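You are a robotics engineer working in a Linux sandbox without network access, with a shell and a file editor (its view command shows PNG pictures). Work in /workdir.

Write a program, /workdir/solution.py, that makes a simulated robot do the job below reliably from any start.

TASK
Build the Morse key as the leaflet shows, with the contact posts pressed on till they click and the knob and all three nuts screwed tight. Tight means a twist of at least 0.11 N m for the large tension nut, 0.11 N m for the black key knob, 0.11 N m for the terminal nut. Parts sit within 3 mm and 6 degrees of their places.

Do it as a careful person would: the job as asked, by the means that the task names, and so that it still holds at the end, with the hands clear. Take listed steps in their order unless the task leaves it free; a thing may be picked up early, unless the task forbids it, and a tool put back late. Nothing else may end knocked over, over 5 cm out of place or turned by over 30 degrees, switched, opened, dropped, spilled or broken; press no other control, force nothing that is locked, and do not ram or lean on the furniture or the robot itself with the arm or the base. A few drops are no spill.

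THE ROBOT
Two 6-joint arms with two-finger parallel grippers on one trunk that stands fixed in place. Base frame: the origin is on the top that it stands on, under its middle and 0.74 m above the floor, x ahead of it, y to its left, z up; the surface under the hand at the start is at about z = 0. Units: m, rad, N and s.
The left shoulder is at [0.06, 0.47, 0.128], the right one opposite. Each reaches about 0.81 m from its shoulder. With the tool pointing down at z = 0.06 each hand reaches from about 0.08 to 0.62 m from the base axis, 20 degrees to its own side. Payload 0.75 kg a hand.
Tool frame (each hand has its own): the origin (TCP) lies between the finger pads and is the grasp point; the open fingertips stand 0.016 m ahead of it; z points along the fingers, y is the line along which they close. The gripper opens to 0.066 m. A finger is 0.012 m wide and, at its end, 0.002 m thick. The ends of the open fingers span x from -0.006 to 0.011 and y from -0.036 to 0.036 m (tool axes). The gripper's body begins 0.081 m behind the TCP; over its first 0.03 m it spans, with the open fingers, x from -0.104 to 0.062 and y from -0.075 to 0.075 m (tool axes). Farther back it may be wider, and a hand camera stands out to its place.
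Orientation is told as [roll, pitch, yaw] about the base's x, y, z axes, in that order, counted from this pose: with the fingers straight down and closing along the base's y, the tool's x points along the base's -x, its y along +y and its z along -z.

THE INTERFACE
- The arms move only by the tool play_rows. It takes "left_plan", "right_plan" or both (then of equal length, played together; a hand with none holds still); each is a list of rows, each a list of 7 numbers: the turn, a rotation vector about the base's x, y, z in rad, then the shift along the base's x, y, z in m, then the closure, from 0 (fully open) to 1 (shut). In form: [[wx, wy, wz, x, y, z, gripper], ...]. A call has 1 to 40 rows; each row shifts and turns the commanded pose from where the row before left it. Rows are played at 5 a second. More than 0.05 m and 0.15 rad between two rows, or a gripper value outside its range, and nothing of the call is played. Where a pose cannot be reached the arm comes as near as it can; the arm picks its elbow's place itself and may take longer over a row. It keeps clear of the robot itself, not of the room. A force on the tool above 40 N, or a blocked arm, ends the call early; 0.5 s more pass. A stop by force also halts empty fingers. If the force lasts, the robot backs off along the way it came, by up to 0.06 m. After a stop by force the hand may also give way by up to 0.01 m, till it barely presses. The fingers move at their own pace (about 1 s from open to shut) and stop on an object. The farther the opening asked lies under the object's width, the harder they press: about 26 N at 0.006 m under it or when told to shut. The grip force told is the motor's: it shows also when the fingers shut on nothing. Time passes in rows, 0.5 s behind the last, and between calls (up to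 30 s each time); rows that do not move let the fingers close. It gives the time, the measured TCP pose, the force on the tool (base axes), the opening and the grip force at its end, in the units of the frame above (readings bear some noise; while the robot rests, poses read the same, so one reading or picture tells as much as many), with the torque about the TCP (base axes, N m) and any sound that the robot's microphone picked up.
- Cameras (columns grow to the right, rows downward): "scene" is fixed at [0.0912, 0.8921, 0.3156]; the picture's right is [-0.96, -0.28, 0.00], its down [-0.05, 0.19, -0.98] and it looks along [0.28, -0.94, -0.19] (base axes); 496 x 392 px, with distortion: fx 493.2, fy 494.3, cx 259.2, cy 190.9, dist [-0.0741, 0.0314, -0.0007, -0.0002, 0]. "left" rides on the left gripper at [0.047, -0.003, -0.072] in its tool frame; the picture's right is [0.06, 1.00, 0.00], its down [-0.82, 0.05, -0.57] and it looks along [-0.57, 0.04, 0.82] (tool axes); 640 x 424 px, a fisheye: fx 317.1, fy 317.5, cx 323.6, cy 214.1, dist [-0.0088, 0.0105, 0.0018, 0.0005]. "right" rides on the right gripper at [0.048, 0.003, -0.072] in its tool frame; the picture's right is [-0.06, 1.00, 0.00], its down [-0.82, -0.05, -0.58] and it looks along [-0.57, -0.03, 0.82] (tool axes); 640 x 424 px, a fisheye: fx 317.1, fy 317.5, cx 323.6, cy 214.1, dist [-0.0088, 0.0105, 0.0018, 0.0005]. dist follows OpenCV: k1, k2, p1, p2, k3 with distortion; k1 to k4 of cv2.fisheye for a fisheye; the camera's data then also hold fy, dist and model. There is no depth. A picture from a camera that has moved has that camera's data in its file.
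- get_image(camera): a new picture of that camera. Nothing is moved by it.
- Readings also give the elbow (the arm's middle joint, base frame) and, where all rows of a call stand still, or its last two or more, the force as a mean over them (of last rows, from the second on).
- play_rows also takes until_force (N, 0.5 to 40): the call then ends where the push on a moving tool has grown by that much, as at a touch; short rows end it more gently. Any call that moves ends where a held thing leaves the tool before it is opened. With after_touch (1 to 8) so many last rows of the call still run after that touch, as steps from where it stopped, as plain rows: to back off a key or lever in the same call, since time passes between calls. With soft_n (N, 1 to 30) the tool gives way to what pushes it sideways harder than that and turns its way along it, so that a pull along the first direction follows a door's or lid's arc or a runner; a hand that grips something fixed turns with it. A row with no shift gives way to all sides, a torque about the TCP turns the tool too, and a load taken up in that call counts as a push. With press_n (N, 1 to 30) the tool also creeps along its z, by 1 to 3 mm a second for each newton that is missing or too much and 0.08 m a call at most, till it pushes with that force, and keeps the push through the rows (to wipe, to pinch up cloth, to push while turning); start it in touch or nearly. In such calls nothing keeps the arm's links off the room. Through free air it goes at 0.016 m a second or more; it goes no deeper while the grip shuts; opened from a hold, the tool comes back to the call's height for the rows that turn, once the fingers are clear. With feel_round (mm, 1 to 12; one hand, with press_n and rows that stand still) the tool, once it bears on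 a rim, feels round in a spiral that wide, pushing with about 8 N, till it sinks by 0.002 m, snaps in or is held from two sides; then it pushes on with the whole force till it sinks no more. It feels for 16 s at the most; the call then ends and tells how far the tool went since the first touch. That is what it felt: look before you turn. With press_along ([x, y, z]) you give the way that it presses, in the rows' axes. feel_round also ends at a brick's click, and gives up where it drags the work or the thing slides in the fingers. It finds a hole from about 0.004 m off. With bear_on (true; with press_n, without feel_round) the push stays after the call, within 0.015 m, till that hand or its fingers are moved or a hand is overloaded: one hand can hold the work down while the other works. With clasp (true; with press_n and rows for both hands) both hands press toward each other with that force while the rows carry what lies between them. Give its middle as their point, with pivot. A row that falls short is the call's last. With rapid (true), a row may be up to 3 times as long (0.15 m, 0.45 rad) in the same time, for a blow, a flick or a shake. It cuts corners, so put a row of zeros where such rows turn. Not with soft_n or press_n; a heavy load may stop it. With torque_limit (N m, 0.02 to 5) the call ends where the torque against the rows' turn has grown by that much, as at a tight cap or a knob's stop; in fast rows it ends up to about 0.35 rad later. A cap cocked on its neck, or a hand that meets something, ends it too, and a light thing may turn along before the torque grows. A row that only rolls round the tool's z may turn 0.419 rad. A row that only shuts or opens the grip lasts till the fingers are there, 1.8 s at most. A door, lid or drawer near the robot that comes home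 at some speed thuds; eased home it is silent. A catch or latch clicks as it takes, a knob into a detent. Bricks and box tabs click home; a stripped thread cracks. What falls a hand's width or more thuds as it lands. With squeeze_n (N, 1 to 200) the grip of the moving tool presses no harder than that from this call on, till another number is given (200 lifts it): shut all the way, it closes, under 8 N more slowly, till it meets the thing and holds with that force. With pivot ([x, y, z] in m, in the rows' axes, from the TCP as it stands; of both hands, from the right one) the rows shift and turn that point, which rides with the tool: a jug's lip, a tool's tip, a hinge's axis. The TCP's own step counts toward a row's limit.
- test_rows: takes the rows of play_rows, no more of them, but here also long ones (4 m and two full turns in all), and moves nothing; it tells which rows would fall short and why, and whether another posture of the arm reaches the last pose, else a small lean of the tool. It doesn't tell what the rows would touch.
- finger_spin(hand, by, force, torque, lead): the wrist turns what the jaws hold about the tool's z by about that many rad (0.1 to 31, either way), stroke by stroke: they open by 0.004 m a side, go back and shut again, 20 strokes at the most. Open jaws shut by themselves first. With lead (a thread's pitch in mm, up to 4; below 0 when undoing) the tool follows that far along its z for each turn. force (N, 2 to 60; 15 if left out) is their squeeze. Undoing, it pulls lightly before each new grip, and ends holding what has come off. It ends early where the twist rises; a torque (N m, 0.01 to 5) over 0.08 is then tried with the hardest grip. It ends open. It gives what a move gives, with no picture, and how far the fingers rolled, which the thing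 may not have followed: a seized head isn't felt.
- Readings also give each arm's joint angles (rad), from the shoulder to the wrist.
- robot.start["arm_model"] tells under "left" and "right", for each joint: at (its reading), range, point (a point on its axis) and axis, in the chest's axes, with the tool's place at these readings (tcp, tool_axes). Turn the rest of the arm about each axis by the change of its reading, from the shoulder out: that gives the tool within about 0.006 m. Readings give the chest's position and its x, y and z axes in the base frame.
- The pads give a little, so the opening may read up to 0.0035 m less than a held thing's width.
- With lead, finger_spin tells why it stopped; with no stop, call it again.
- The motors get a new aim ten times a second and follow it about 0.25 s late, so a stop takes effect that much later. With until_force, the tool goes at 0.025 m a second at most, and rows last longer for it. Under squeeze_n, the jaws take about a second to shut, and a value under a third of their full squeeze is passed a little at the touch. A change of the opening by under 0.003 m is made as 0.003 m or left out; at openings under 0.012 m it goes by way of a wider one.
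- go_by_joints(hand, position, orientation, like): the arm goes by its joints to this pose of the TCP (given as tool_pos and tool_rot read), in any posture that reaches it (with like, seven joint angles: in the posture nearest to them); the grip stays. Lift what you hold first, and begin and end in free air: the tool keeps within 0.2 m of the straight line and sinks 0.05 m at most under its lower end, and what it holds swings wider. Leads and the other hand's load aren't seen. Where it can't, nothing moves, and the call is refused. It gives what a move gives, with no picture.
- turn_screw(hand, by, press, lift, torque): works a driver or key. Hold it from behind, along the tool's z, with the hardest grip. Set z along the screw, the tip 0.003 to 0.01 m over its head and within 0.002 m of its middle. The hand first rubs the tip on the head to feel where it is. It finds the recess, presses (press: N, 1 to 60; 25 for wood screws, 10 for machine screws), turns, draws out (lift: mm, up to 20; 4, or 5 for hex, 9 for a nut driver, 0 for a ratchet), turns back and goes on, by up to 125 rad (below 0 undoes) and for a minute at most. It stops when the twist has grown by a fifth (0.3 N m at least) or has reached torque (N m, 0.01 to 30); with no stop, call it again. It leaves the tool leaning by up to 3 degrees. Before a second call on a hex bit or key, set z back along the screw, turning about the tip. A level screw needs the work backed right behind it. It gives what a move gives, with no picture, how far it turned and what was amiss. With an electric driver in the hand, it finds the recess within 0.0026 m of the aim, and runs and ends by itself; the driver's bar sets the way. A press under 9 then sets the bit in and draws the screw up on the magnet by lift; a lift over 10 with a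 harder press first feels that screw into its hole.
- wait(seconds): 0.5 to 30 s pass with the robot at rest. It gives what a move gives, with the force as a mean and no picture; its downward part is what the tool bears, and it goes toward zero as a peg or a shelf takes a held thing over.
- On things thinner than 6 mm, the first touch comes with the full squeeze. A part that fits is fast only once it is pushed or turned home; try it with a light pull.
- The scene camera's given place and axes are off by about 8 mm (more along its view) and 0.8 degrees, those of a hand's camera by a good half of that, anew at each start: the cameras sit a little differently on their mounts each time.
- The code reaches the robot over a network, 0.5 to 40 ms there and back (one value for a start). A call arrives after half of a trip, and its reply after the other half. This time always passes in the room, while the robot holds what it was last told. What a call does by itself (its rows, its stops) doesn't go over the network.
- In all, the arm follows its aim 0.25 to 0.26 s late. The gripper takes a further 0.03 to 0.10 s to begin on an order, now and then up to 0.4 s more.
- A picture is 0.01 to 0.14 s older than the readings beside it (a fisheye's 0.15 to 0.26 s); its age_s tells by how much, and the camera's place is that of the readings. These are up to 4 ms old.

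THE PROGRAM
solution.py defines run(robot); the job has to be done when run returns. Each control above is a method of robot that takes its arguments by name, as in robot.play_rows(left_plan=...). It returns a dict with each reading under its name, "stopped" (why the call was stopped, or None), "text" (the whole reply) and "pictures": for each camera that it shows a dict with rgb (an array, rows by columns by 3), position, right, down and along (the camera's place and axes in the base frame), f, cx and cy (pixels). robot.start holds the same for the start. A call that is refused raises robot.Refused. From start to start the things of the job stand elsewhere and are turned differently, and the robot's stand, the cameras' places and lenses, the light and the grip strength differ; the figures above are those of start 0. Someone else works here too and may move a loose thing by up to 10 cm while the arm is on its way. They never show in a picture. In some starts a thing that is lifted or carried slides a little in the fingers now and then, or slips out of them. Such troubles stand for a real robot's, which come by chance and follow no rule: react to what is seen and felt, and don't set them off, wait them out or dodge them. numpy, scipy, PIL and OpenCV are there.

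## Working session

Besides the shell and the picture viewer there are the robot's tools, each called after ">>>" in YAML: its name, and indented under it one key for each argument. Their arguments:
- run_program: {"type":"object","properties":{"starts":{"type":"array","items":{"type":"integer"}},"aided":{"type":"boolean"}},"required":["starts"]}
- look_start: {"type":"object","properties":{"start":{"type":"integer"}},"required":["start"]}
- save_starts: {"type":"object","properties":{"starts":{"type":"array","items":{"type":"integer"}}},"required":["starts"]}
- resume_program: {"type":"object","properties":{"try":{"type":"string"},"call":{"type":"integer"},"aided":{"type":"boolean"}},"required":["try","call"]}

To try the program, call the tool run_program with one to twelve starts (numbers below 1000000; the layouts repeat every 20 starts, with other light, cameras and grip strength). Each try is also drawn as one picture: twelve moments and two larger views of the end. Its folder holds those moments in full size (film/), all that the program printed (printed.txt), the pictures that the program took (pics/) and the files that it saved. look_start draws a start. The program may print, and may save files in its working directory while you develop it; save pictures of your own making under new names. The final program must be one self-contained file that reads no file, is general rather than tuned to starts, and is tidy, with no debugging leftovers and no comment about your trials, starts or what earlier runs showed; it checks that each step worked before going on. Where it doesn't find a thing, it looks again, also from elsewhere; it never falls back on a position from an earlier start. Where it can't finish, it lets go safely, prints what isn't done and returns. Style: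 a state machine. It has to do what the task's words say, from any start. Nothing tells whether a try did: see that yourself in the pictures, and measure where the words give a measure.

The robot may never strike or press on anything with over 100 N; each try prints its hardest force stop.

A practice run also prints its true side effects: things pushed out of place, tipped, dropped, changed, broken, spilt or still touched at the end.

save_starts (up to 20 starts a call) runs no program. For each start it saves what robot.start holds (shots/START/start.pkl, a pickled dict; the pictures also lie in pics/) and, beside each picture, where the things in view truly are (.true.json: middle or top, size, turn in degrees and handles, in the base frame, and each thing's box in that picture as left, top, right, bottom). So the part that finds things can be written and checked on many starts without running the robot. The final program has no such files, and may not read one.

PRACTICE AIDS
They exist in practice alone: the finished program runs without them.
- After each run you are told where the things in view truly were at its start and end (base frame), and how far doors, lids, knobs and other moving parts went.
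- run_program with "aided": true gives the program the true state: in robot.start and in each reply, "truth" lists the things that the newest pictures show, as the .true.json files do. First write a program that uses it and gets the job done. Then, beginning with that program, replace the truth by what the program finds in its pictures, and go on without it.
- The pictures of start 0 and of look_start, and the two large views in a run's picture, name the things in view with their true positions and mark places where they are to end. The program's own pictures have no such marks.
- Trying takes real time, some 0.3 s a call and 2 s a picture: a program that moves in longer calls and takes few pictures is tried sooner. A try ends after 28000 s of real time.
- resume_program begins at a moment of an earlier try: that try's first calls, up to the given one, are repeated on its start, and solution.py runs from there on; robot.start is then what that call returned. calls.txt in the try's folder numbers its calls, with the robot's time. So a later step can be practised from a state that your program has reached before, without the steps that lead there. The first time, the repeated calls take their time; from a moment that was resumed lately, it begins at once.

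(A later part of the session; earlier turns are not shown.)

```bash
cd /workdir; cat src/g_scene.py src/h_parts.py src/i_room.py
```

```text
# --------------------------------------------------------------------------
# Finding the kit, and the camera's pose from it
# --------------------------------------------------------------------------


def locate_board(views):
    """The board's x, y and turn in the frame of the cameras' poses."""
    cell, half = 0.005, 130
    axis = (np.arange(2 * half + 1) - half) * cell
    x, y = np.meshgrid(axis, axis, indexing="ij")
    green, dark = np.zeros(x.shape, np.float32), np.zeros(x.shape, np.float32)
    for view in views:
        pixels = view.project(np.stack([x + 0.35, y, np.full(x.shape, 0.015)], -1))
        shown = view.shows(pixels) & (np.abs(x) < 0.25)
        colour = view.sample(view.rgb, pixels) + 4.0
        hue, light = np.log(colour[..., 1] / colour[..., 0]), np.log(colour.mean(-1))
        if shown.sum() > 200:
            green += shown * np.clip((hue - np.mean(np.percentile(hue[shown], (20, 90)))) / 0.08, -1, 1)
            dark += shown * np.clip((np.median(light[shown]) - light) / 0.4, 0, 1)
    best = (-np.inf, None)
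    x, y = x[50:-50, 50:-50], y[50:-50, 50:-50]
    for angle in np.arange(-20, 21, 4) * DEG:
        along, across = np.abs(x * math.cos(angle) + y * math.sin(angle)), np.abs(y * math.cos(angle) - x * math.sin(angle))
        on_board = np.maximum(along - BOARD_HALF[0], across - BOARD_HALF[1])
        on_base = np.maximum(along - BASE_HALF[0], across - BASE_HALF[1])
        edge = np.sign(on_board) * (np.abs(on_board) < 0.04)
        spot = 3.0 * (on_base < 0) - 1.5 * ((on_base > 0) & (on_base < 0.04))
        score = sum(cv2.matchTemplate(image, pattern.astype(np.float32), cv2.TM_CCORR)
                    for image, pattern in ((green, edge), (dark, spot)))
        i, j = np.unravel_index(score.argmax(), score.shape)
        best = max(best, (score[i, j], (0.35 + (i - 50) * cell, (j - 50) * cell, angle)))
    return best[1]


def register(view, screens=()):
    """Measure the poses of hand and base from a picture; screens are shapes that may hide the edges."""
    hand, calibration = view.hand, view.hand.calibration
    H = calibration.expect(hand, view.q)
    expected, tool, base = H @ calibration.cover @ H.T, calibration.tool(hand, view.q), calibration.numbers[BASE_PLACE].copy()
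    variance = np.diag(expected)
    doubt = math.sqrt(variance[3:8].sum()) / max(0.08, (tool @ hand.mount)[2, 3]) + math.sqrt(variance[:3].sum())
    spans = [span for span in (70, 30, 12) if span < 5 * doubt * view.focal[0]] + [6, 3]

    def place(x):
        local = inverse(moved(tool, x[:6]) @ hand.mount)
        return [local] + [local @ flat_pose(base + x[6:])] * 2

    def probe(poses, span):
        hiding = [(shape, poses[0] @ T) for shape, T in screens]
        return [Probes(view, BOARD, poses[0], span, greener_outside, hiding + [(BASE, poses[1]), (FIXTURES, poses[0])]),
                Probes(view, BASE, poses[1], span, darker_inside, hiding + [(FITTINGS, poses[1])]),
                Probes(view, FITTINGS, poses[1], span, brighter_inside, hiding, np.full(len(FITTINGS.edges), span < 15))]

    step, cover, support = adjust(probe, place, np.zeros(9), expected, spans)
    support = np.concatenate(support)
    sound = len(support) > 20 and support.mean() > 0.4
    if sound:
        calibration.learn(H, step, cover)
    view.camera = calibration.tool(hand, view.q) @ hand.mount
    return sound
# --------------------------------------------------------------------------
# Finding the loose parts
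# --------------------------------------------------------------------------

# A tint is (log red/green, log blue/green), counted from the board's. Each colour spans a line between two tints.
PAINT_TINTS = [((-0.05, 0.095), (-0.08, 0.2)), ((0.0, -0.33), (0.2, -0.78)), ((0.55, 0.06), (1.1, 0.15)),
               ((-0.5, -0.17), (-0.95, -0.42)), ((0.29, -0.03), (0.36, -0.05))]
GROUND_TINTS = [((0, 0), (-0.27, 0.05)), ((0, 0), (0.18, -0.18)), ((-0.14, 0.135), (-0.17, 0.135))]
TINT_STEP = 0.01


def paint_table():
    """For each tint, how surely it is each paint (0 to 255)."""
    tints = (np.indices((256, 256)).transpose(1, 2, 0) - 128) * TINT_STEP
    distances = []
    for a, b in np.array(PAINT_TINTS + GROUND_TINTS):
        share = np.clip((tints - a) @ (b - a) / ((b - a) @ (b - a)), 0, 1)
        distances.append(np.linalg.norm(tints - a - share[..., None] * (b - a), axis=-1))
    own = distances[:len(PAINT_TINTS)]
    others = [np.min(distances[:k] + distances[k + 1:], 0) for k in range(len(own))]
    return np.stack([255 * np.clip(0.5 + (b - a) / (b + a), 0, 1) for a, b in zip(own, others)], -1).astype(np.uint8)


PAINT_TABLE = paint_table()


def tones(rgb):
    """The tint and the log of the brightness."""
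    logs = np.log(rgb + np.float32(6))
    return np.stack([logs[..., 0] - logs[..., 1], logs[..., 2] - logs[..., 1], logs.mean(-1)], -1)


def board_tone(view):
    x, y = np.meshgrid(np.linspace(-0.13, 0.13, 40), np.linspace(-0.28, 0.28, 80))
    pixels = view.project(np.stack([x, y, np.full(x.shape, BOARD_TOP)], -1)[(np.abs(x) > 0.1) | (np.abs(y) > 0.075)])
    pixels = pixels[view.shows(pixels)]
    return np.median(tones(view.sample(view.rgb, pixels)), 0) if len(pixels) > 60 else None


def blot(view, image, shape, T):
    """Clear the pixels that a shape covers."""
    for solid in shape.solids:
        points = apply(inverse(view.camera) @ T, np.vstack([solid.edges[:, 0], solid.corners]))
        pixels = view.pixels(points[points[:, 2] > 0.2 * np.linalg.norm(points, axis=1)])
        if len(pixels) > 2:
            cv2.fillConvexPoly(image, cv2.convexHull(np.round(pixels).astype(np.int32)), 0)


def sort_paints(view, white, known):
    """Give a view its paints, and the pixels that known things leave clear."""
    view.white = white
    tints = (tones(cv2.GaussianBlur(view.rgb.astype(np.float32), (0, 0), 0.8)) - white)[..., :2]
    index = np.clip(np.round(tints / TINT_STEP) + 128, 0, 255).astype(int)
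    view.paints = PAINT_TABLE[index[..., 0], index[..., 1]].transpose(2, 0, 1).copy()
    clear = np.ones_like(view.free)
    for shape, T in known:
        blot(view, clear, shape, T)
    view.clear = cv2.erode(clear, np.ones((5, 5), np.uint8)) & view.free


def find_leaflet(views):
    place = lambda x: [inverse(view.camera) @ flat_pose(x) for view in views]
    probe = lambda poses, span: [Probes(view, LEAFLET, local, span, greener_outside) for view, local in zip(views, poses)]
    found = adjust(probe, place, (BOARD_HALF[0] + 0.035, 0, 0), np.array([0.015, 0.05, 2 * DEG]), (70, 30, 10, 4))[0]
    return flat_pose(found - X * 1.5 * MM)


def find_blobs(views, terrain):
    """The patches of each paint on and around the board, as points two millimetres apart."""
    x, y = np.meshgrid(np.arange(-0.27, 0.24, 2 * MM), np.arange(-0.45, 0.45, 2 * MM), indexing="ij")
    points = np.stack([x, y, 0 * x], -1)
    points[..., 2] = np.minimum(terrain.under(points), BASE_TOP) + 7 * MM
    votes, total = np.zeros((len(PAINT_TINTS),) + x.shape), np.full(x.shape, 0.33 ** -4)
    for view in views:
        pixels = view.project(points)
        weight = view.sample(view.clear, pixels) / np.square(np.square(points - view.camera[:3, 3]).sum(-1))
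        votes += [weight * view.sample(paint, pixels) / 255 for paint in view.paints]
        total += weight
    for paint, share in enumerate(votes / total):
        labels, _ = ndimage.label(ndimage.gaussian_filter(share, 0.7) > 0.36)
        for label in np.flatnonzero(np.bincount(labels.ravel())[1:] >= 8) + 1:
            yield paint, points[labels == label]


def nearest_views(views, centre, reach, count=4):
    around = centre + reach * np.array([0 * X, X, -X, Y, -Y])
    worth = [np.mean(v.sample(v.clear, v.project(around))) ** 2 / norm(centre - v.camera[:3, 3]) for v in views]
    return [views[k] for k in np.argsort(worth)[::-1][:count] if worth[k] >= 0.62 * max(worth)]


WALL, TOP, HOLE = 1, 2, 3


class Patch:
    """One paint round a spot as several views show it, laid flat on a level."""

    def __init__(self, views, paint, centre, half):
        self.views, self.centre, self.cell = views, centre, max(0.6 * MM, half / 85)
        self.middle, self.most = round(half / self.cell), round(0.009 / self.cell)
        offsets = (np.indices((2 * self.middle + 1,) * 2)[::-1].transpose(1, 2, 0) - self.middle) * self.cell
        pixels = [view.project(centre + np.dstack([offsets, 0 * offsets[..., 0]])) for view in views]
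        self.clear = np.array([view.sample(view.clear, p) for view, p in zip(views, pixels)], np.float32)
        self.paint = self.clear * np.float32([view.sample(view.paints[paint], p) / 255 for view, p in zip(views, pixels)])
        self.tones = np.array([tones(view.sample(view.rgb, p)) - view.white for view, p in zip(views, pixels)])

    def draw(self, shape, poses):
        """For each view, what shows where: holes, faces that mirror the sky, and walls that may mirror the ground."""
        images = np.zeros(self.paint.shape, np.uint8)
        for view, T, image in zip(self.views, poses, images):
            eye, own_eye = view.camera[:3, 3], apply(inverse(T), view.camera[:3, 3])

            def fill(points, value):
                rays = apply(T, points) - eye
                cast = (eye + rays * (self.centre[2] - eye[2]) / rays[:, 2:] - self.centre)[:, :2] / self.cell + self.middle
                cv2.fillConvexPoly(image, cv2.convexHull(np.round(cast * 8).astype(np.int32)), value, cv2.LINE_4, 3)

            for solid in sorted(shape.solids, key=lambda s: -norm(s.corners.mean(0) - own_eye)):
                fill(solid.corners, WALL)
                sight = unit(own_eye - solid.spots)
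                facing = (sight * solid.normals).sum(1, keepdims=True)
                skyward = np.flatnonzero((facing[:, 0] > 0) & ((2 * facing * solid.normals - sight) @ T[2, :3] > 0.1))
                if len(skyward):
                    fill(np.vstack([solid.faces[k] for k in skyward]), TOP)
            for mouth in shape.rims:
                if unit(own_eye - mouth[0, 0]) @ mouth[0, 2] > 0.35:
                    fill(mouth[:, 0], HOLE)
        return images

    def best_shift(self, shape, T):
        """How much paint and little else a shape can cover when shifted, and its pose then."""
        most = self.most
        images = self.draw(shape, [T] * len(self.views))[:, most:-most, most:-most]
        gain = sum(cv2.matchTemplate(np.dstack([paint, paint - clear]), np.float32([[0, 0], [1, 0.25], [1, 1], [1, 0]])[image], cv2.TM_CCORR)
                   for paint, clear, image in zip(self.paint, self.clear, images))
        row, column = np.unravel_index(gain.argmax(), gain.shape)
        return gain.max(), shifted(T, np.array([column - most, row - most, 0]) * self.cell)

    def widened(self, masks, by):
        wide = 2 * round(by / self.cell) + 1
        return ndimage.maximum_filter(masks, (1, wide, wide))

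    def agreement(self, kind, poses):
        """How well a part's outlines, holes and tone agree with the pictures (about 1 at best)."""
        images = self.draw(kind.shape, poses)
        inside, holes = images > 0, (images == HOLE) & (self.clear > 0)
        lacking = ((self.clear - self.paint) * np.array([0, 0.25, 1, 0])[images]).sum()
        score = (self.paint * inside).sum() / ((self.paint * self.widened(inside, 5 * MM)).sum() + lacking + 30)
        for light, hole, rim_ in zip(self.tones[..., 2], holes, self.widened(holes, 2 * MM) & inside & ~holes & (self.clear > 0)):
            if min(hole.sum(), rim_.sum()) > 3:
                score += np.clip(np.median(light[rim_]) - np.percentile(light[hole], 35) - 0.2, -0.3, 0.3) * 0.5 / len(images)
        tops = (images == TOP) & (self.paint > 0.5)
        if kind.tone and tops.any():
            score -= 0.02 * np.minimum(np.square((np.median(self.tones[tops], 0)[1:] - kind.tone) / (0.03, 0.3)), 9).sum()
        return score


def resting_poses(kind, centre, direction, levels):
    """The ways in which a part may lie about here, on one of these levels or leaning from one to another."""
    leaning = len(levels) > 1
    if kind is LEVER:
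        turns = [about(2, direction + end + d * DEG) @ about(0, roll * DEG)
                 for end in (0, math.pi) for d in (-4, 0, 4) for roll in (0, -30, 30)]
    else:
        tilts = [t for t in (0, 90, 180, 55, 135) if (t <= 90 or not kind.two_way) and (leaning or t % 90 == 0)]
        counts = [1 if kind.round and t % 180 == 0 else 8 if t % 90 else 16 if kind.round else 24 for t in tilts]
        turns = [about(2, 2 * math.pi * k / n) @ about(1, t * DEG) for t, n in zip(tilts, counts) for k in range(n)]
    underside = kind.shape.solids[0].corners if kind is LEVER else kind.shape.corners
    for R in turns:
        for level in levels:
            yield pose(np.r_[(centre - R @ kind.middle)[:2], level - (underside @ R[2]).min()], R)


def fit_part(views, kind, T, spread, spans=(7, 3), screens=()):
    """Fit a part to the edges; each view may be a little off. Returns its pose, its pose for each view, and the edges' support."""
    centred, back = T @ pose(kind.middle), pose(-kind.middle)
    eyes = inverse(np.array([view.camera for view in views]))
    doubts = [0.004 * norm(view.camera[:3, 3] - T[:3, 3]) * (len(views) > 1) + 1e-6 for view in views]
    each = lambda x: shifted(moved(centred, x[:6]) @ back, x[6:].reshape(-1, 3))
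    hiding = [[(shape, eye @ place) for shape, place in screens] for eye in eyes]
    probe = lambda poses, span: [Probes(view, kind.shape, local, span, screens=own) for view, local, own in zip(views, poses, hiding)]
    step, _, support = adjust(probe, lambda x: eyes @ each(x), np.zeros(6 + 3 * len(views)), np.r_[spread, np.repeat(doubts, 3)], spans)
    support = np.concatenate(support)
    return moved(centred, step[:6]) @ back, each(step), support.sum() / (len(support) + 3)


FLAT = np.array([0.2 * DEG, 0.2 * DEG, 8 * DEG, 2.5 * MM, 2.5 * MM, 0.15 * MM])
LEANING = np.r_[[8 * DEG] * 3, [2.5 * MM] * 3]
NEARLY = np.array([0.3 * DEG, 0.3 * DEG, 4 * DEG, 2.5 * MM, 2.5 * MM, 0.3 * MM])


def recognise(views, kind, centre, direction, terrain):
    """The best pose of a part of this kind at a spot, with its score."""
    reach = max(kind.radius, kind.height / 2) + 0.006
    around = centre + np.vstack([circle(share * reach, np.zeros(3)) for share in (0.3, 0.6, 1)])
    levels = set(np.round(terrain.under(around[terrain.under(around) < BASE_TOP + MM] if kind is not LEVER else centre + np.outer(np.linspace(-reach, reach, 40), heading(direction))), 3))
    levels = {level for level in levels if level in (0, 0.01, 0.018, 0.028)} or {BOARD_TOP}
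    patch = Patch(nearest_views(views, centre, 0.7 * kind.radius), kind.paint, centre, 0.016 + 1.15 * max(kind.radius, kind.height))
    trials = sorted((patch.best_shift(kind.shape, T) for T in resting_poses(kind, centre, direction, levels)), key=lambda t: -t[0])
    best, tried = (-1.0, trials[0][1]), []
    for gain, T in trials:
        if len(tried) > 6 or gain < 0.6 * trials[0][0] or any(alike(kind, T, other) for other in tried):
            continue
        tried.append(T)
        flat = abs(T[2, 2] - round(T[2, 2])) < 0.01
        for spread, penalty in [(FLAT, 0)] * int(flat) + [(LEANING, 0.07)] * (len(levels) > 1 or not flat):
            found, poses, support = fit_part(patch.views, kind, T, spread, (12, 6, 3) if kind is LEVER else (7, 3))
            score = patch.agreement(kind, poses) + 0.5 * (support - 0.6) - penalty - terrain.unrest(kind, found)
            if score > best[0]:
                best = (score, found)
    return best


def confirm(view, kind, T):
    """The score and pose of a part that is expected close to pose T."""
    patch = Patch([view], kind.paint, apply(T, kind.middle), 0.016 + 1.15 * max(kind.radius, kind.height))
    options = []
    for start in (T, patch.best_shift(kind.shape, T)[1]):
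        found, poses, support = fit_part([view], kind, start, NEARLY, (12, 6, 3))
        options.append((patch.agreement(kind, poses) + 0.5 * (support - 0.6), found))
    return max(options, key=lambda option: option[0])


def alike(kind, A, B):
    cosine = A[:3, 2] @ B[:3, 2]
    same_way = max(cosine, -cosine * kind.two_way) > 0.88 and (kind.round or A[:3, 0] @ B[:3, 0] > 0.88)
    return same_way and abs(apply(A, kind.middle)[2] - apply(B, kind.middle)[2]) < 0.005
# --------------------------------------------------------------------------
# Room for the hand: the heights of things, and ways over them
# --------------------------------------------------------------------------

# What to keep clear sideways and upward (mm). Each point of the hand needs one margin and would like the next.
MARGINS = [(1, 0.8), (3, 1.8), (6, 4), (12, 9)]


def grid(xs, ys, zs):
    return np.stack(np.meshgrid(xs, ys, zs), -1).reshape(-1, 3) * MM


def finger_points():
    rows = []
    for back in (0, 3, 7, 12, 18, 25, 33, 42, 52, 62, 72):
        share = back / 72
        xs = np.linspace(-1.8 - 25.5 * share, 8.3 + 15 * share, 3 if back < 10 else 4)
        rows.append(grid(xs, (7 * share, 1.15 + 29.5 * share), 16 - back))
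    return np.vstack(rows + [grid((17, 27), (7, 18, 29), (-39, -49))])


FINGER_POINTS = finger_points()
BODY_POINTS = np.vstack([grid((-32, -2, 28), np.linspace(-75, 75, 9), (-76, -110)), grid((45, 67), (-16, 0, 16), (-70, -95)),
                         grid(np.linspace(-110, -50, 5), (-24, -8, 8, 24), -100), grid(-110, (-24, 0, 24), (-125, -150)),
                         grid((-45, 45), (-45, 0, 45), (-150, -200, -250))])


def hand_points(gap):
    """Points on the hand, and the margin that each needs."""
    side = FINGER_POINTS + Y * gap / 2
    points = np.vstack([side, side * (1, -1, 1), BODY_POINTS])
    return points, np.digitize(-points[:, 2], (-0.006, 0.019))


class Terrain:
    """The heights of things over the table, a millimetre to a cell."""

    CORNER, SIZE = np.array([-0.47, -0.55]), np.array([810, 1100])

    def __init__(self, things, beneath=None):
        self.heights = np.zeros(self.SIZE, np.float32) if beneath is None else beneath.heights.copy()
        for shape, T in things:
            for solid in shape.solids:
                self._add(solid, T)
        self.padded = np.array([np.float16(cv2.dilate(self.heights, np.ones((2 * side + 1,) * 2, np.uint8)) + up * MM)
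                                for side, up in MARGINS])

    def _add(self, solid, T):
        cells = np.array(self.cells(apply(T, solid.corners)))
        (i0, j0), (i1, j1) = cells.min(1), cells.max(1) + 1
        x, y = (np.ogrid[i0:i1, j0:j1][k] * MM + self.CORNER[k] + MM / 2 for k in (0, 1))
        top, bottom = np.inf, -np.inf
        for normal, spot in zip(solid.normals @ T[:3, :3].T, apply(T, solid.spots)):
            slope = normal[2] if abs(normal[2]) > 1e-6 else 1e-6
            level = (normal @ spot - normal[0] * x - normal[1] * y) / slope
            top, bottom = (np.minimum(top, level), bottom) if slope > 0 else (top, np.maximum(bottom, level))
        self.heights[i0:i1, j0:j1] = np.maximum(self.heights[i0:i1, j0:j1], np.where(top >= bottom, top, 0))

    def cells(self, points):
        return tuple(((points[..., k] - self.CORNER[k]) / MM).astype(int).clip(0, self.SIZE[k] - 1) for k in (0, 1))

    def under(self, points):
        return self.heights[self.cells(points)].astype(float)

    def depths(self, poses, points, margins):
        """How deep each point reaches into its margin, for each pose."""
        world = points @ np.swapaxes(poses[:, :3, :3], 1, 2) + poses[:, None, :3, 3]
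        return self.padded[(margins,) + self.cells(world)] - world[..., 2]

    def crowding(self, poses, points, margins):
        """A cost for each pose: small where wished margins are missing, large where needed ones are."""
        needed, wished = self.depths(poses, points, margins).max(1), self.depths(poses, points, margins + 1)
        lacking = sum(np.clip(wished[:, margins == k].max(1) / (2 * MM), 0, 1) for k in set(margins))
        return lacking + (needed > 0) * (15 + needed / MM)

    def unrest(self, kind, T):
        """A penalty for a part that floats or sinks in."""
        points = apply(T, kind.points)
        under = np.array([self.under(points + 1.5 * MM * way) for way in (X, -X, Y, -Y)])
        floating, sunk = (points[:, 2] - under.max(0)).min(), (under.min(0) - points[:, 2]).max()
        return np.clip(25 * (max(floating, sunk) - MM), 0, 0.2)


def travel(hand, goal, terrain, load=np.zeros((0, 3))):
    """Move to a pose by the shortest of a few ways that keeps hand and load clear; tells whether it arrived."""
    def angles(T, height):
        return np.clip(hand.angles(shifted(T, Z * max(0, height - T[2, 3]))), LOWEST_ANGLES - 0.1, HIGHEST_ANGLES + 0.1)

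    points = np.vstack([hand_points(max(hand.gap, OPEN * (1 - hand.closure)))[0], load])
    best = (np.inf, None)
    for height in (0, 0.06, 0.085, 0.11, 0.135, 0.17, 0.21):
        stops = [hand.q, angles(hand.tool, height) if height > hand.tool[2, 3] else hand.q, angles(goal, height), angles(goal, 0)]
        path, cost = [], 0.0
        for a, b in zip(stops, stops[1:]):
            if norm(b - a) < 1e-6:
                continue
            fine = np.linspace(a, b, int(np.abs(b - a)[:5].sum() / 0.04 + abs(b - a)[5] / 0.2) + 3)
            poses = np.array([hand.calibration.tool(hand, q) for q in fine])
            steps = np.array([step_between(A, B) for A, B in zip(poses, poses[1:])])
            rows = np.r_[0, np.maximum(np.linalg.norm(steps[:, :3], axis=1) / 0.13, np.linalg.norm(steps[:, 3:], axis=1) / 0.036).cumsum()]
            path += [a + (b - a) * share for share in np.interp(np.linspace(0, rows[-1], math.ceil(rows[-1]) + 1)[1:], rows, np.linspace(0, 1, len(rows)))]
            depths = [terrain.depths(poses, points, np.full(len(points), k)).max(1)[1:] > 0 for k in (1, 3)]
            cost += (1 + 2000 * depths[0] + 60 * depths[1]) @ np.diff(rows)
        best = min(best, (cost, path), key=lambda option: option[0])
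        if cost < 1.01 * len(path):
            break
    path = best[1]
    if path:
        before = path[-2] if len(path) > 1 else hand.q
        hand.drive(path[:-1] + [0.3 * before + 0.7 * path[-1], path[-1]], rest=2)
    return norm(hand.tool[:3, 3] - goal[:3, 3]) < 0.02
```

```bash
cd /workdir; cat src/j_plan.py src/k_bench.py
```

```text
# --------------------------------------------------------------------------
# Planning: how to take a part, and whether it can go straight to its place
# --------------------------------------------------------------------------

FIT, STAND, LAY = range(3)
ONE_MORE_PASS = 7.0
WIDE, NARROW = 0.011, 0.007


def spins(count, axis=2):
    return pose(R=about(axis, np.arange(count) * 2 * math.pi / count))


def hold_at(point, lean, yaw=0.0, depth=3.5):
    """The tool's pose in a part's frame, with the pads round a point of it and the tips so far (mm) past it."""
    return pose(point, tool_axes(yaw, lean)) @ pose(-np.array([1.5 + 1.7 * abs(math.sin(lean)), 0, 16 - depth]) * MM)


def holds(kind):
    """All ways to hold a part, with their leans and costs."""
    found = []
    along = [(x * MM, yaw) for x in (-3, -8, 2, -14, 7) for yaw in (0, math.pi)] if kind is LEVER else [(0, 0)]
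    for lean in np.r_[np.arange(-180, 180, 6), -3, 3] * DEG:
        for (x, yaw), (rank, height) in itertools.product(along, enumerate(kind.heights)):
            for depth, extra in [(3.5, 0), (1.5, 2)][:1 + int(abs(math.sin(lean)) > 0.5)]:
                cost = 0.6 * rank + extra + (x / 0.01) ** 2 + min(1, (lean / (12 * DEG)) ** 2)
                found.append((hold_at((x, 0, height), lean, yaw, depth), lean, cost))
    return [np.array(column) for column in zip(*found)]


def same_poses(kind, T):
    """The poses that put a part's shape just where T does."""
    if not kind.round:
        return T @ spins(1 if kind is LEVER else 2)
    if abs(T[2, 2]) < 0.99:
        T = T @ pose(R=about(2, math.atan2(T[2, 1], T[2, 0])))
    poses = T @ spins(36)
    return np.concatenate([poses, poses @ pose(Z * kind.height, about(0, math.pi))]) if kind.two_way else poses


Move = collections.namedtuple("Move", "cost hand part hold gap goal purpose")
NO_MOVE = Move(np.inf, *[None] * 6)


class Planner:
    """Chooses one pass for a part: onto its seat, or to a free spot, standing or lying, from where it gets on better."""

    def __init__(self, hands, terrain, kind, seat, rise):
        self.hands, self.terrain, self.kind, self.rise = hands, terrain, kind, rise
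        self.holds, self.leans, self.hold_costs = holds(kind)
        self.seat_turns, self.choices = same_poses(kind, np.eye(4))[:36], None
        self.seats = seat @ self.seat_turns
        self.seat_costs = {hand: np.array([self.seat_cost(hand, hold) if abs(lean) <= kind.most_lean + 1e-6 else np.full(len(self.seats), np.inf)
                                           for hold, lean in zip(self.holds, self.leans)]) for hand in hands}

    def cost(self, hand, tools, gap, bias=0.0, most=400):
        """What speaks against each tool pose; only the most promising are tried for room."""
        cost = np.where(tools[..., 2, 2] < -0.5, bias + np.square(tools[..., 2, 1] / 0.25), np.inf)
        hopeful = np.isfinite(cost) & (np.abs(tools[..., 2, 1]) < 0.55)
        cost[~hopeful] = np.inf
        cost[hopeful] += hand.strain(tools[hopeful])
        flat = cost.reshape(-1)
        order = np.argsort(flat)[:np.isfinite(flat).sum()]
        flat[order[most:]] = np.inf
        for some in np.array_split(order[:most], 1 + min(most, len(order)) // 400):
            flat[some] += self.terrain.crowding(tools.reshape(-1, 4, 4)[some], *hand_points(self.kind.width + gap))
        return cost

    def seat_cost(self, hand, hold):
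        tools = self.seats @ hold
        return self.cost(hand, tools, NARROW, hand.strain(shifted(tools, Z * (self.rise + 0.004))) / 2)

    def free_spots(self, turns, near):
        """Poses of the part, turned in these ways, on bare stretches of the board; those far from near cost more."""
        places = grid(np.arange(-112, 113, 28), np.arange(-270, 271, 30), 0)
        lowest = (self.kind.shape.corners @ turns[:, 2, :3].T).min(0)
        poses = shifted(turns, places[:, None] - turns[:, :3, :3] @ self.kind.middle * (1, 1, 0) + Z * (BOARD_TOP - lowest)[:, None]).reshape(-1, 4, 4)
        points = self.kind.points[::3] @ np.swapaxes(poses[:, :3, :3], 1, 2) + poses[:, None, :3, 3]
        bare = (self.terrain.padded[3][self.terrain.cells(points)] < BOARD_TOP + (MARGINS[3][1] + 0.1) * MM).all(1)
        poses = poses[bare & (np.abs(points[..., :2]) < BOARD_HALF - 0.012).all((1, 2))]
        return poses, 4 * (np.linalg.norm(poses[:, :2, 3] - near[:2], axis=1) + np.linalg.norm(poses[:, :2, 3], axis=1))

    def onward_cost(self, poses, leans, hand_costs):
        """The cost of taking the part again from each of these poses with one of these leans."""
        again = np.array([hold_at(self.kind.middle * (1, 1, 0) + Z * self.kind.heights[0], lean, yaw) for lean, yaw in leans])
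        return np.min([self.cost(hand, poses[:, None] @ again, WIDE, extra, 4000).min(1) for hand, extra in hand_costs.items()], 0)

    def goals(self, near):
        """For standing and for lying: the poses to choose from, and what is still to come from each."""
        kind = self.kind
        fitting = {hand: (costs.min(1) + self.hold_costs).min() for hand, costs in self.seat_costs.items()}
        poses, costs = self.free_spots(spins(1 if kind.round else 12), near)
        costs += ONE_MORE_PASS + self.onward_cost(poses, [(0, k * math.pi / 4) for k in range(0, 8, 1 if kind.round else 4)], fitting)
        if kind.round:
            poses, costs = (poses[:, None] @ spins(18)).reshape(-1, 4, 4), np.repeat(costs, 18)
        goals = {STAND: (poses, costs)}
        if kind not in (LEVER, PLATE):
            poses, costs = self.free_spots(spins(12) @ pose(R=about(1, math.pi / 2)), near)
            standing = {hand: min(cost, min(fitting.values()) + 2) for hand, cost in fitting.items()}
            costs += 2 * ONE_MORE_PASS + 2 + self.onward_cost(poses, [(-38 * DEG, math.pi), (52 * DEG, 0)], standing)
            goals[LAY] = (np.concatenate([poses, poses @ spins(2)[1]]), np.tile(costs, 2))
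        return goals

    def fitting(self, move, seat_costs):
        """The move that takes the part, so gripped, to its seat; its goal counts from the seat."""
        return move._replace(cost=move.cost + seat_costs.min(), goal=self.seat_turns[seat_costs.argmin()], purpose=FIT)

    def putting_down(self, move, best):
        """A move that takes the part, so gripped, to a free spot, if it is better than the best so far."""
        self.choices = self.choices or self.goals(move.part[:3, 3])
        for purpose, (poses, onward) in self.choices.items():
            for drop, extra in ((0.5 * MM, 0), (2.5 * MM, 1.5)):
                bias = np.where(move.cost + extra + onward < best.cost, move.cost + extra + onward, np.inf)
                costs = self.cost(move.hand, shifted(poses @ move.hold, Z * drop), NARROW, bias, 150)
                if len(costs) and costs.min() < best.cost:
                    best = move._replace(cost=costs.min(), goal=shifted(poses[costs.argmin()], Z * drop), purpose=purpose)
        return best

    def plan(self, T, whim):
        """The best pass for the part at pose T; whim(shape) stirs the costs after passes that failed."""
        parts = same_poses(self.kind, T)
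        tools = parts[:, None] @ self.holds
        takes = []
        for hand, (gap, extra) in itertools.product(self.hands, [(WIDE, 0), (NARROW, 1)]):
            costs = self.cost(hand, tools, gap, self.hold_costs + extra + whim(tools.shape[:2]), 4000)
            takes += [(Move(costs[i, k], hand, parts[i], self.holds[k], gap, None, None), k)
                      for k, i in enumerate(costs.argmin(0)) if np.isfinite(costs[i, k])]
        takes.sort(key=lambda take: take[0].cost)
        best = min([NO_MOVE] + [self.fitting(move, self.seat_costs[move.hand][k]) for move, k in takes], key=lambda move: move.cost)
        least, tried = min(costs.min() for costs in self.seat_costs.values()) + ONE_MORE_PASS, set()
        for move, k in takes:
            if move.cost + least < best.cost and (move.hand, k) not in tried:
                tried.add((move.hand, k))
                best = self.putting_down(move, best)
        return best

    def plan_on(self, move, may_fit):
        """The best way on for a part that is in the hand already."""
        move = move._replace(cost=0.0)
        may_fit = may_fit and angle_between(move.hold[:3, 2], -Z) < self.kind.most_lean + 5 * DEG
        return self.putting_down(move, self.fitting(move, self.seat_cost(move.hand, move.hold)) if may_fit else NO_MOVE)


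def between_fingers(kind, held):
    """A part's pose in the tool's frame once the shut fingers have centred it and squared it up."""
    grip = apply(inverse(held), PADS) * ((0, 0, 1) if kind.round else (1, 0, 1))
    facing = unit(Y - held[:3, 2] * held[1, 2]) if kind.round else held[:3, 1] * np.sign(held[1, 1])
    return pose(apply(held, grip) * (1, 0, 1), turn_onto(facing, Y) @ held[:3, :3]) @ pose(-grip)


def upright_tool(hand, point, roll):
    """A pose at a point with the last joint at roll, as nearly upright as the arm's reach allows."""
    outward = unit((point - apply(hand.calibration.robot(), hand.arm.shoulder)) * (1, 1, 0))
    for lean in np.arange(12) * DEG:
        T = pose(point, tool_axes(math.atan2(outward[1], outward[0]), lean))
        q = hand.angles(T @ pose(-PADS))
        if hand.calibration.true_angles(hand, q)[2] > 0.58:
            break
    return T @ pose(R=about(2, roll - q[5]))


def outlook(hands, terrain, centre, wish, distance, in_use):
    """A hand, and a pose from which its camera sees a point as nearly as may be from the wished direction."""
    turns = np.array([about(2, yaw) @ about(0, side * DEG) @ tool_axes(0, lean * DEG) for yaw in np.arange(18) * math.pi / 9
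                      for side in (0, -20, 20) for lean in (-30, -15, 0, 12, 24, 36)])
    tools = pose(centre, turns) @ pose(-Z * distance)
    options = []
    for hand in hands:
        eye = hand.mount[:3, 3] - Z * distance
        sight = Z * distance + np.outer(np.linspace(0.3, 0.9, 12), eye)
        points, margins = hand_points(OPEN)
        cost = (hand.strain(tools) + 6 * (1 - turns @ unit(eye) @ unit(wish)) + np.square(turns[:, 2, 1] / 0.5)
                + terrain.crowding(tools, np.vstack([points, sight]), np.full(len(points) + len(sight), 2))
                + 0.08 * np.abs(hand.calibration.rough_angles(hand, tools) - hand.q).sum(1))
        options.append((cost.min() + 0.7 * (hand is not in_use), hand, tools[cost.argmin()]))
    return min(options, key=lambda option: option[0])[1:]
# --------------------------------------------------------------------------
# What is known about the things on the table
# --------------------------------------------------------------------------

LEAST_SCORE = 0.3
LEVER_PLAY = np.array([0.5 * DEG, 0.5 * DEG, 2 * DEG, MM, MM, 0.3 * MM])


class Spot:
    """Something loose on the table, with its best pose and score as each kind of part of its paint."""

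    def __init__(self, paint):
        self.paint, self.centre, self.direction = paint, None, 0.0
        self.fits, self.kind, self.inspected = {}, None, False

    @property
    def pose(self):
        return self.fits[self.kind][1]

    def judge(self, views, kinds, terrain):
        self.fits = {kind: recognise(views, kind, self.centre, self.direction, terrain) for kind in kinds if kind.paint == self.paint}
        self.kind = max(self.fits, key=lambda kind: self.fits[kind][0], default=None)
        return self.kind is not None and self.fits[self.kind][0] > LEAST_SCORE

    def move_to(self, points):
        way = np.linalg.eigh(np.cov(points[:, :2].T))[1][:, 1]
        self.centre, self.direction = points.mean(0), math.atan2(way[1], way[0])

    def settle_as(self, kind):
        """Take the pose found for this kind as the spot's own."""
        T = self.fits[kind][1]
        way = T[:3, 2] if kind.round else T[:3, 0]
        self.kind, self.centre = kind, apply(T, kind.middle)
        if abs(way[2]) < 0.9:
            self.direction = math.atan2(way[1], way[0])

    @classmethod
    def of_part(cls, kind, T):
        spot = cls(kind.paint)
        spot.fits = {kind: (1.0, T)}
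        spot.settle_as(kind)
        return spot


class Bench:
    def __init__(self, calibration):
        self.calibration = calibration
        self.leaflet = flat_pose((BOARD_HALF[0] + 0.02, 0, 0))
        self.spots, self.fitted, self.clutter = [], [], []
        self.room = None

    def furnish(self):
        still = np.eye(4)
        self.room = Terrain([(BOARD, still), (FIXTURES, still), (LABELS, still), (LEAFLET, self.leaflet),
                             (TRUNK, self.calibration.robot())] + [(shape, still) for shape in self.clutter])

    def mounted(self):
        """The shapes of the fitted parts, with their poses."""
        return [(kind.shape, self.calibration.base() @ T) for kind, T in self.fitted]

    def key(self):
        return [(BASE, self.calibration.base()), (FITTINGS, self.calibration.base())] + self.mounted()

    def ground(self):
        return Terrain(self.key()[:1], self.room)

    def terrain(self, without=None):
        return Terrain(self.key() + [(s.kind.shape, s.pose) for s in self.spots if s is not without], self.room)

    def seat(self, step):
        lever = [T for kind, T in self.fitted if kind is LEVER and step.on_lever]
        return self.calibration.base() @ (lever[0] if lever else np.eye(4)) @ step.place

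    def study(self, view, screens=()):
        """Measure a picture's camera pose and sort its paints."""
        view.hand.mask_fingers(view)
        register(view, self.mounted() + list(screens))
        self.paint(view)
        return view

    def paint(self, view):
        white = board_tone(view)
        view.hand.white = view.hand.white if white is None else white
        sort_paints(view, view.hand.white, [(LEAFLET, self.leaflet), (LABELS, np.eye(4))] + self.key())

    def follow_lever(self, view, screens=()):
        """The fitted lever has some play, so its pose is measured anew."""
        index = [kind for kind, _ in self.fitted].index(LEVER)
        others = self.mounted()
        found, _, support = fit_part([view], LEVER, others.pop(index)[1], LEVER_PLAY, (10, 5, 3), others + list(screens))
        if support > 0.35:
            self.fitted[index] = (LEVER, inverse(self.calibration.base()) @ found)

    def review(self, spot, views, kinds):
        """Judge a spot again from close views; tells whether a part is still there."""
        ground = self.ground()
        near = [points for paint, points in find_blobs(views, ground) if paint == spot.paint and len(points) < 1600
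                and np.linalg.norm((points - spot.centre)[:, :2], axis=1).min() < 0.012]
        if near:
            points = min(near, key=lambda points: norm((points.mean(0) - spot.centre)[:2]))
            if norm((points.mean(0) - spot.centre)[:2]) > 0.006 or spot.kind is LEVER:
                spot.move_to(points)
        spot.inspected = bool(near) and spot.judge(views, kinds, ground)
        return spot.inspected

    def take_stock(self, views, kinds):
        """Find all loose parts of these kinds; large things of a part's paint are kept as clutter."""
        self.spots, self.clutter = [], []
        self.furnish()
        ground = self.ground()
        for paint, points in sorted(find_blobs(views, ground), key=lambda blob: -len(blob[1])):
            spot = Spot(paint)
            spot.move_to(points)
            if len(points) > 800:
                outline = cv2.convexHull(np.float32(points[:, :2] / MM))[:, 0]
                if paint != GREY:
                    self.clutter.append(Shape([Solid(np.insert(outline, 2, 0, 1), np.insert(outline, 2, 70, 1), 50)]))
            elif not self.on_lever(spot) and spot.judge(views, kinds, ground):
                self.spots.append(spot)
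        self.furnish()

    def on_lever(self, spot):
        """Whether a spot is only the loose lever's axle or stud."""
        steel = grid(LEVER_AXLE, (-12, 12), 5).tolist() + [np.array([LEVER_STUD, 0, 15]) * MM]
        return any(np.linalg.norm((apply(s.pose, steel) - spot.centre)[:, :2], axis=1).min() < 0.009
                   for s in self.spots if s.kind is LEVER)

    def assign(self, kinds):
        """Share the spots out among the parts still wanted; returns the spots of each part or None."""
        scores = np.array([[max(LEAST_SCORE, s.fits.get(kind, (0,))[0]) for s in self.spots] for kind in kinds]).reshape(len(kinds), -1)
        found = [None] * len(kinds)
        for k, i in zip(*linear_sum_assignment(scores, maximize=True)):
            if scores[k, i] > LEAST_SCORE:
                found[k] = self.spots[i]
                found[k].settle_as(kinds[k])
        return found
```

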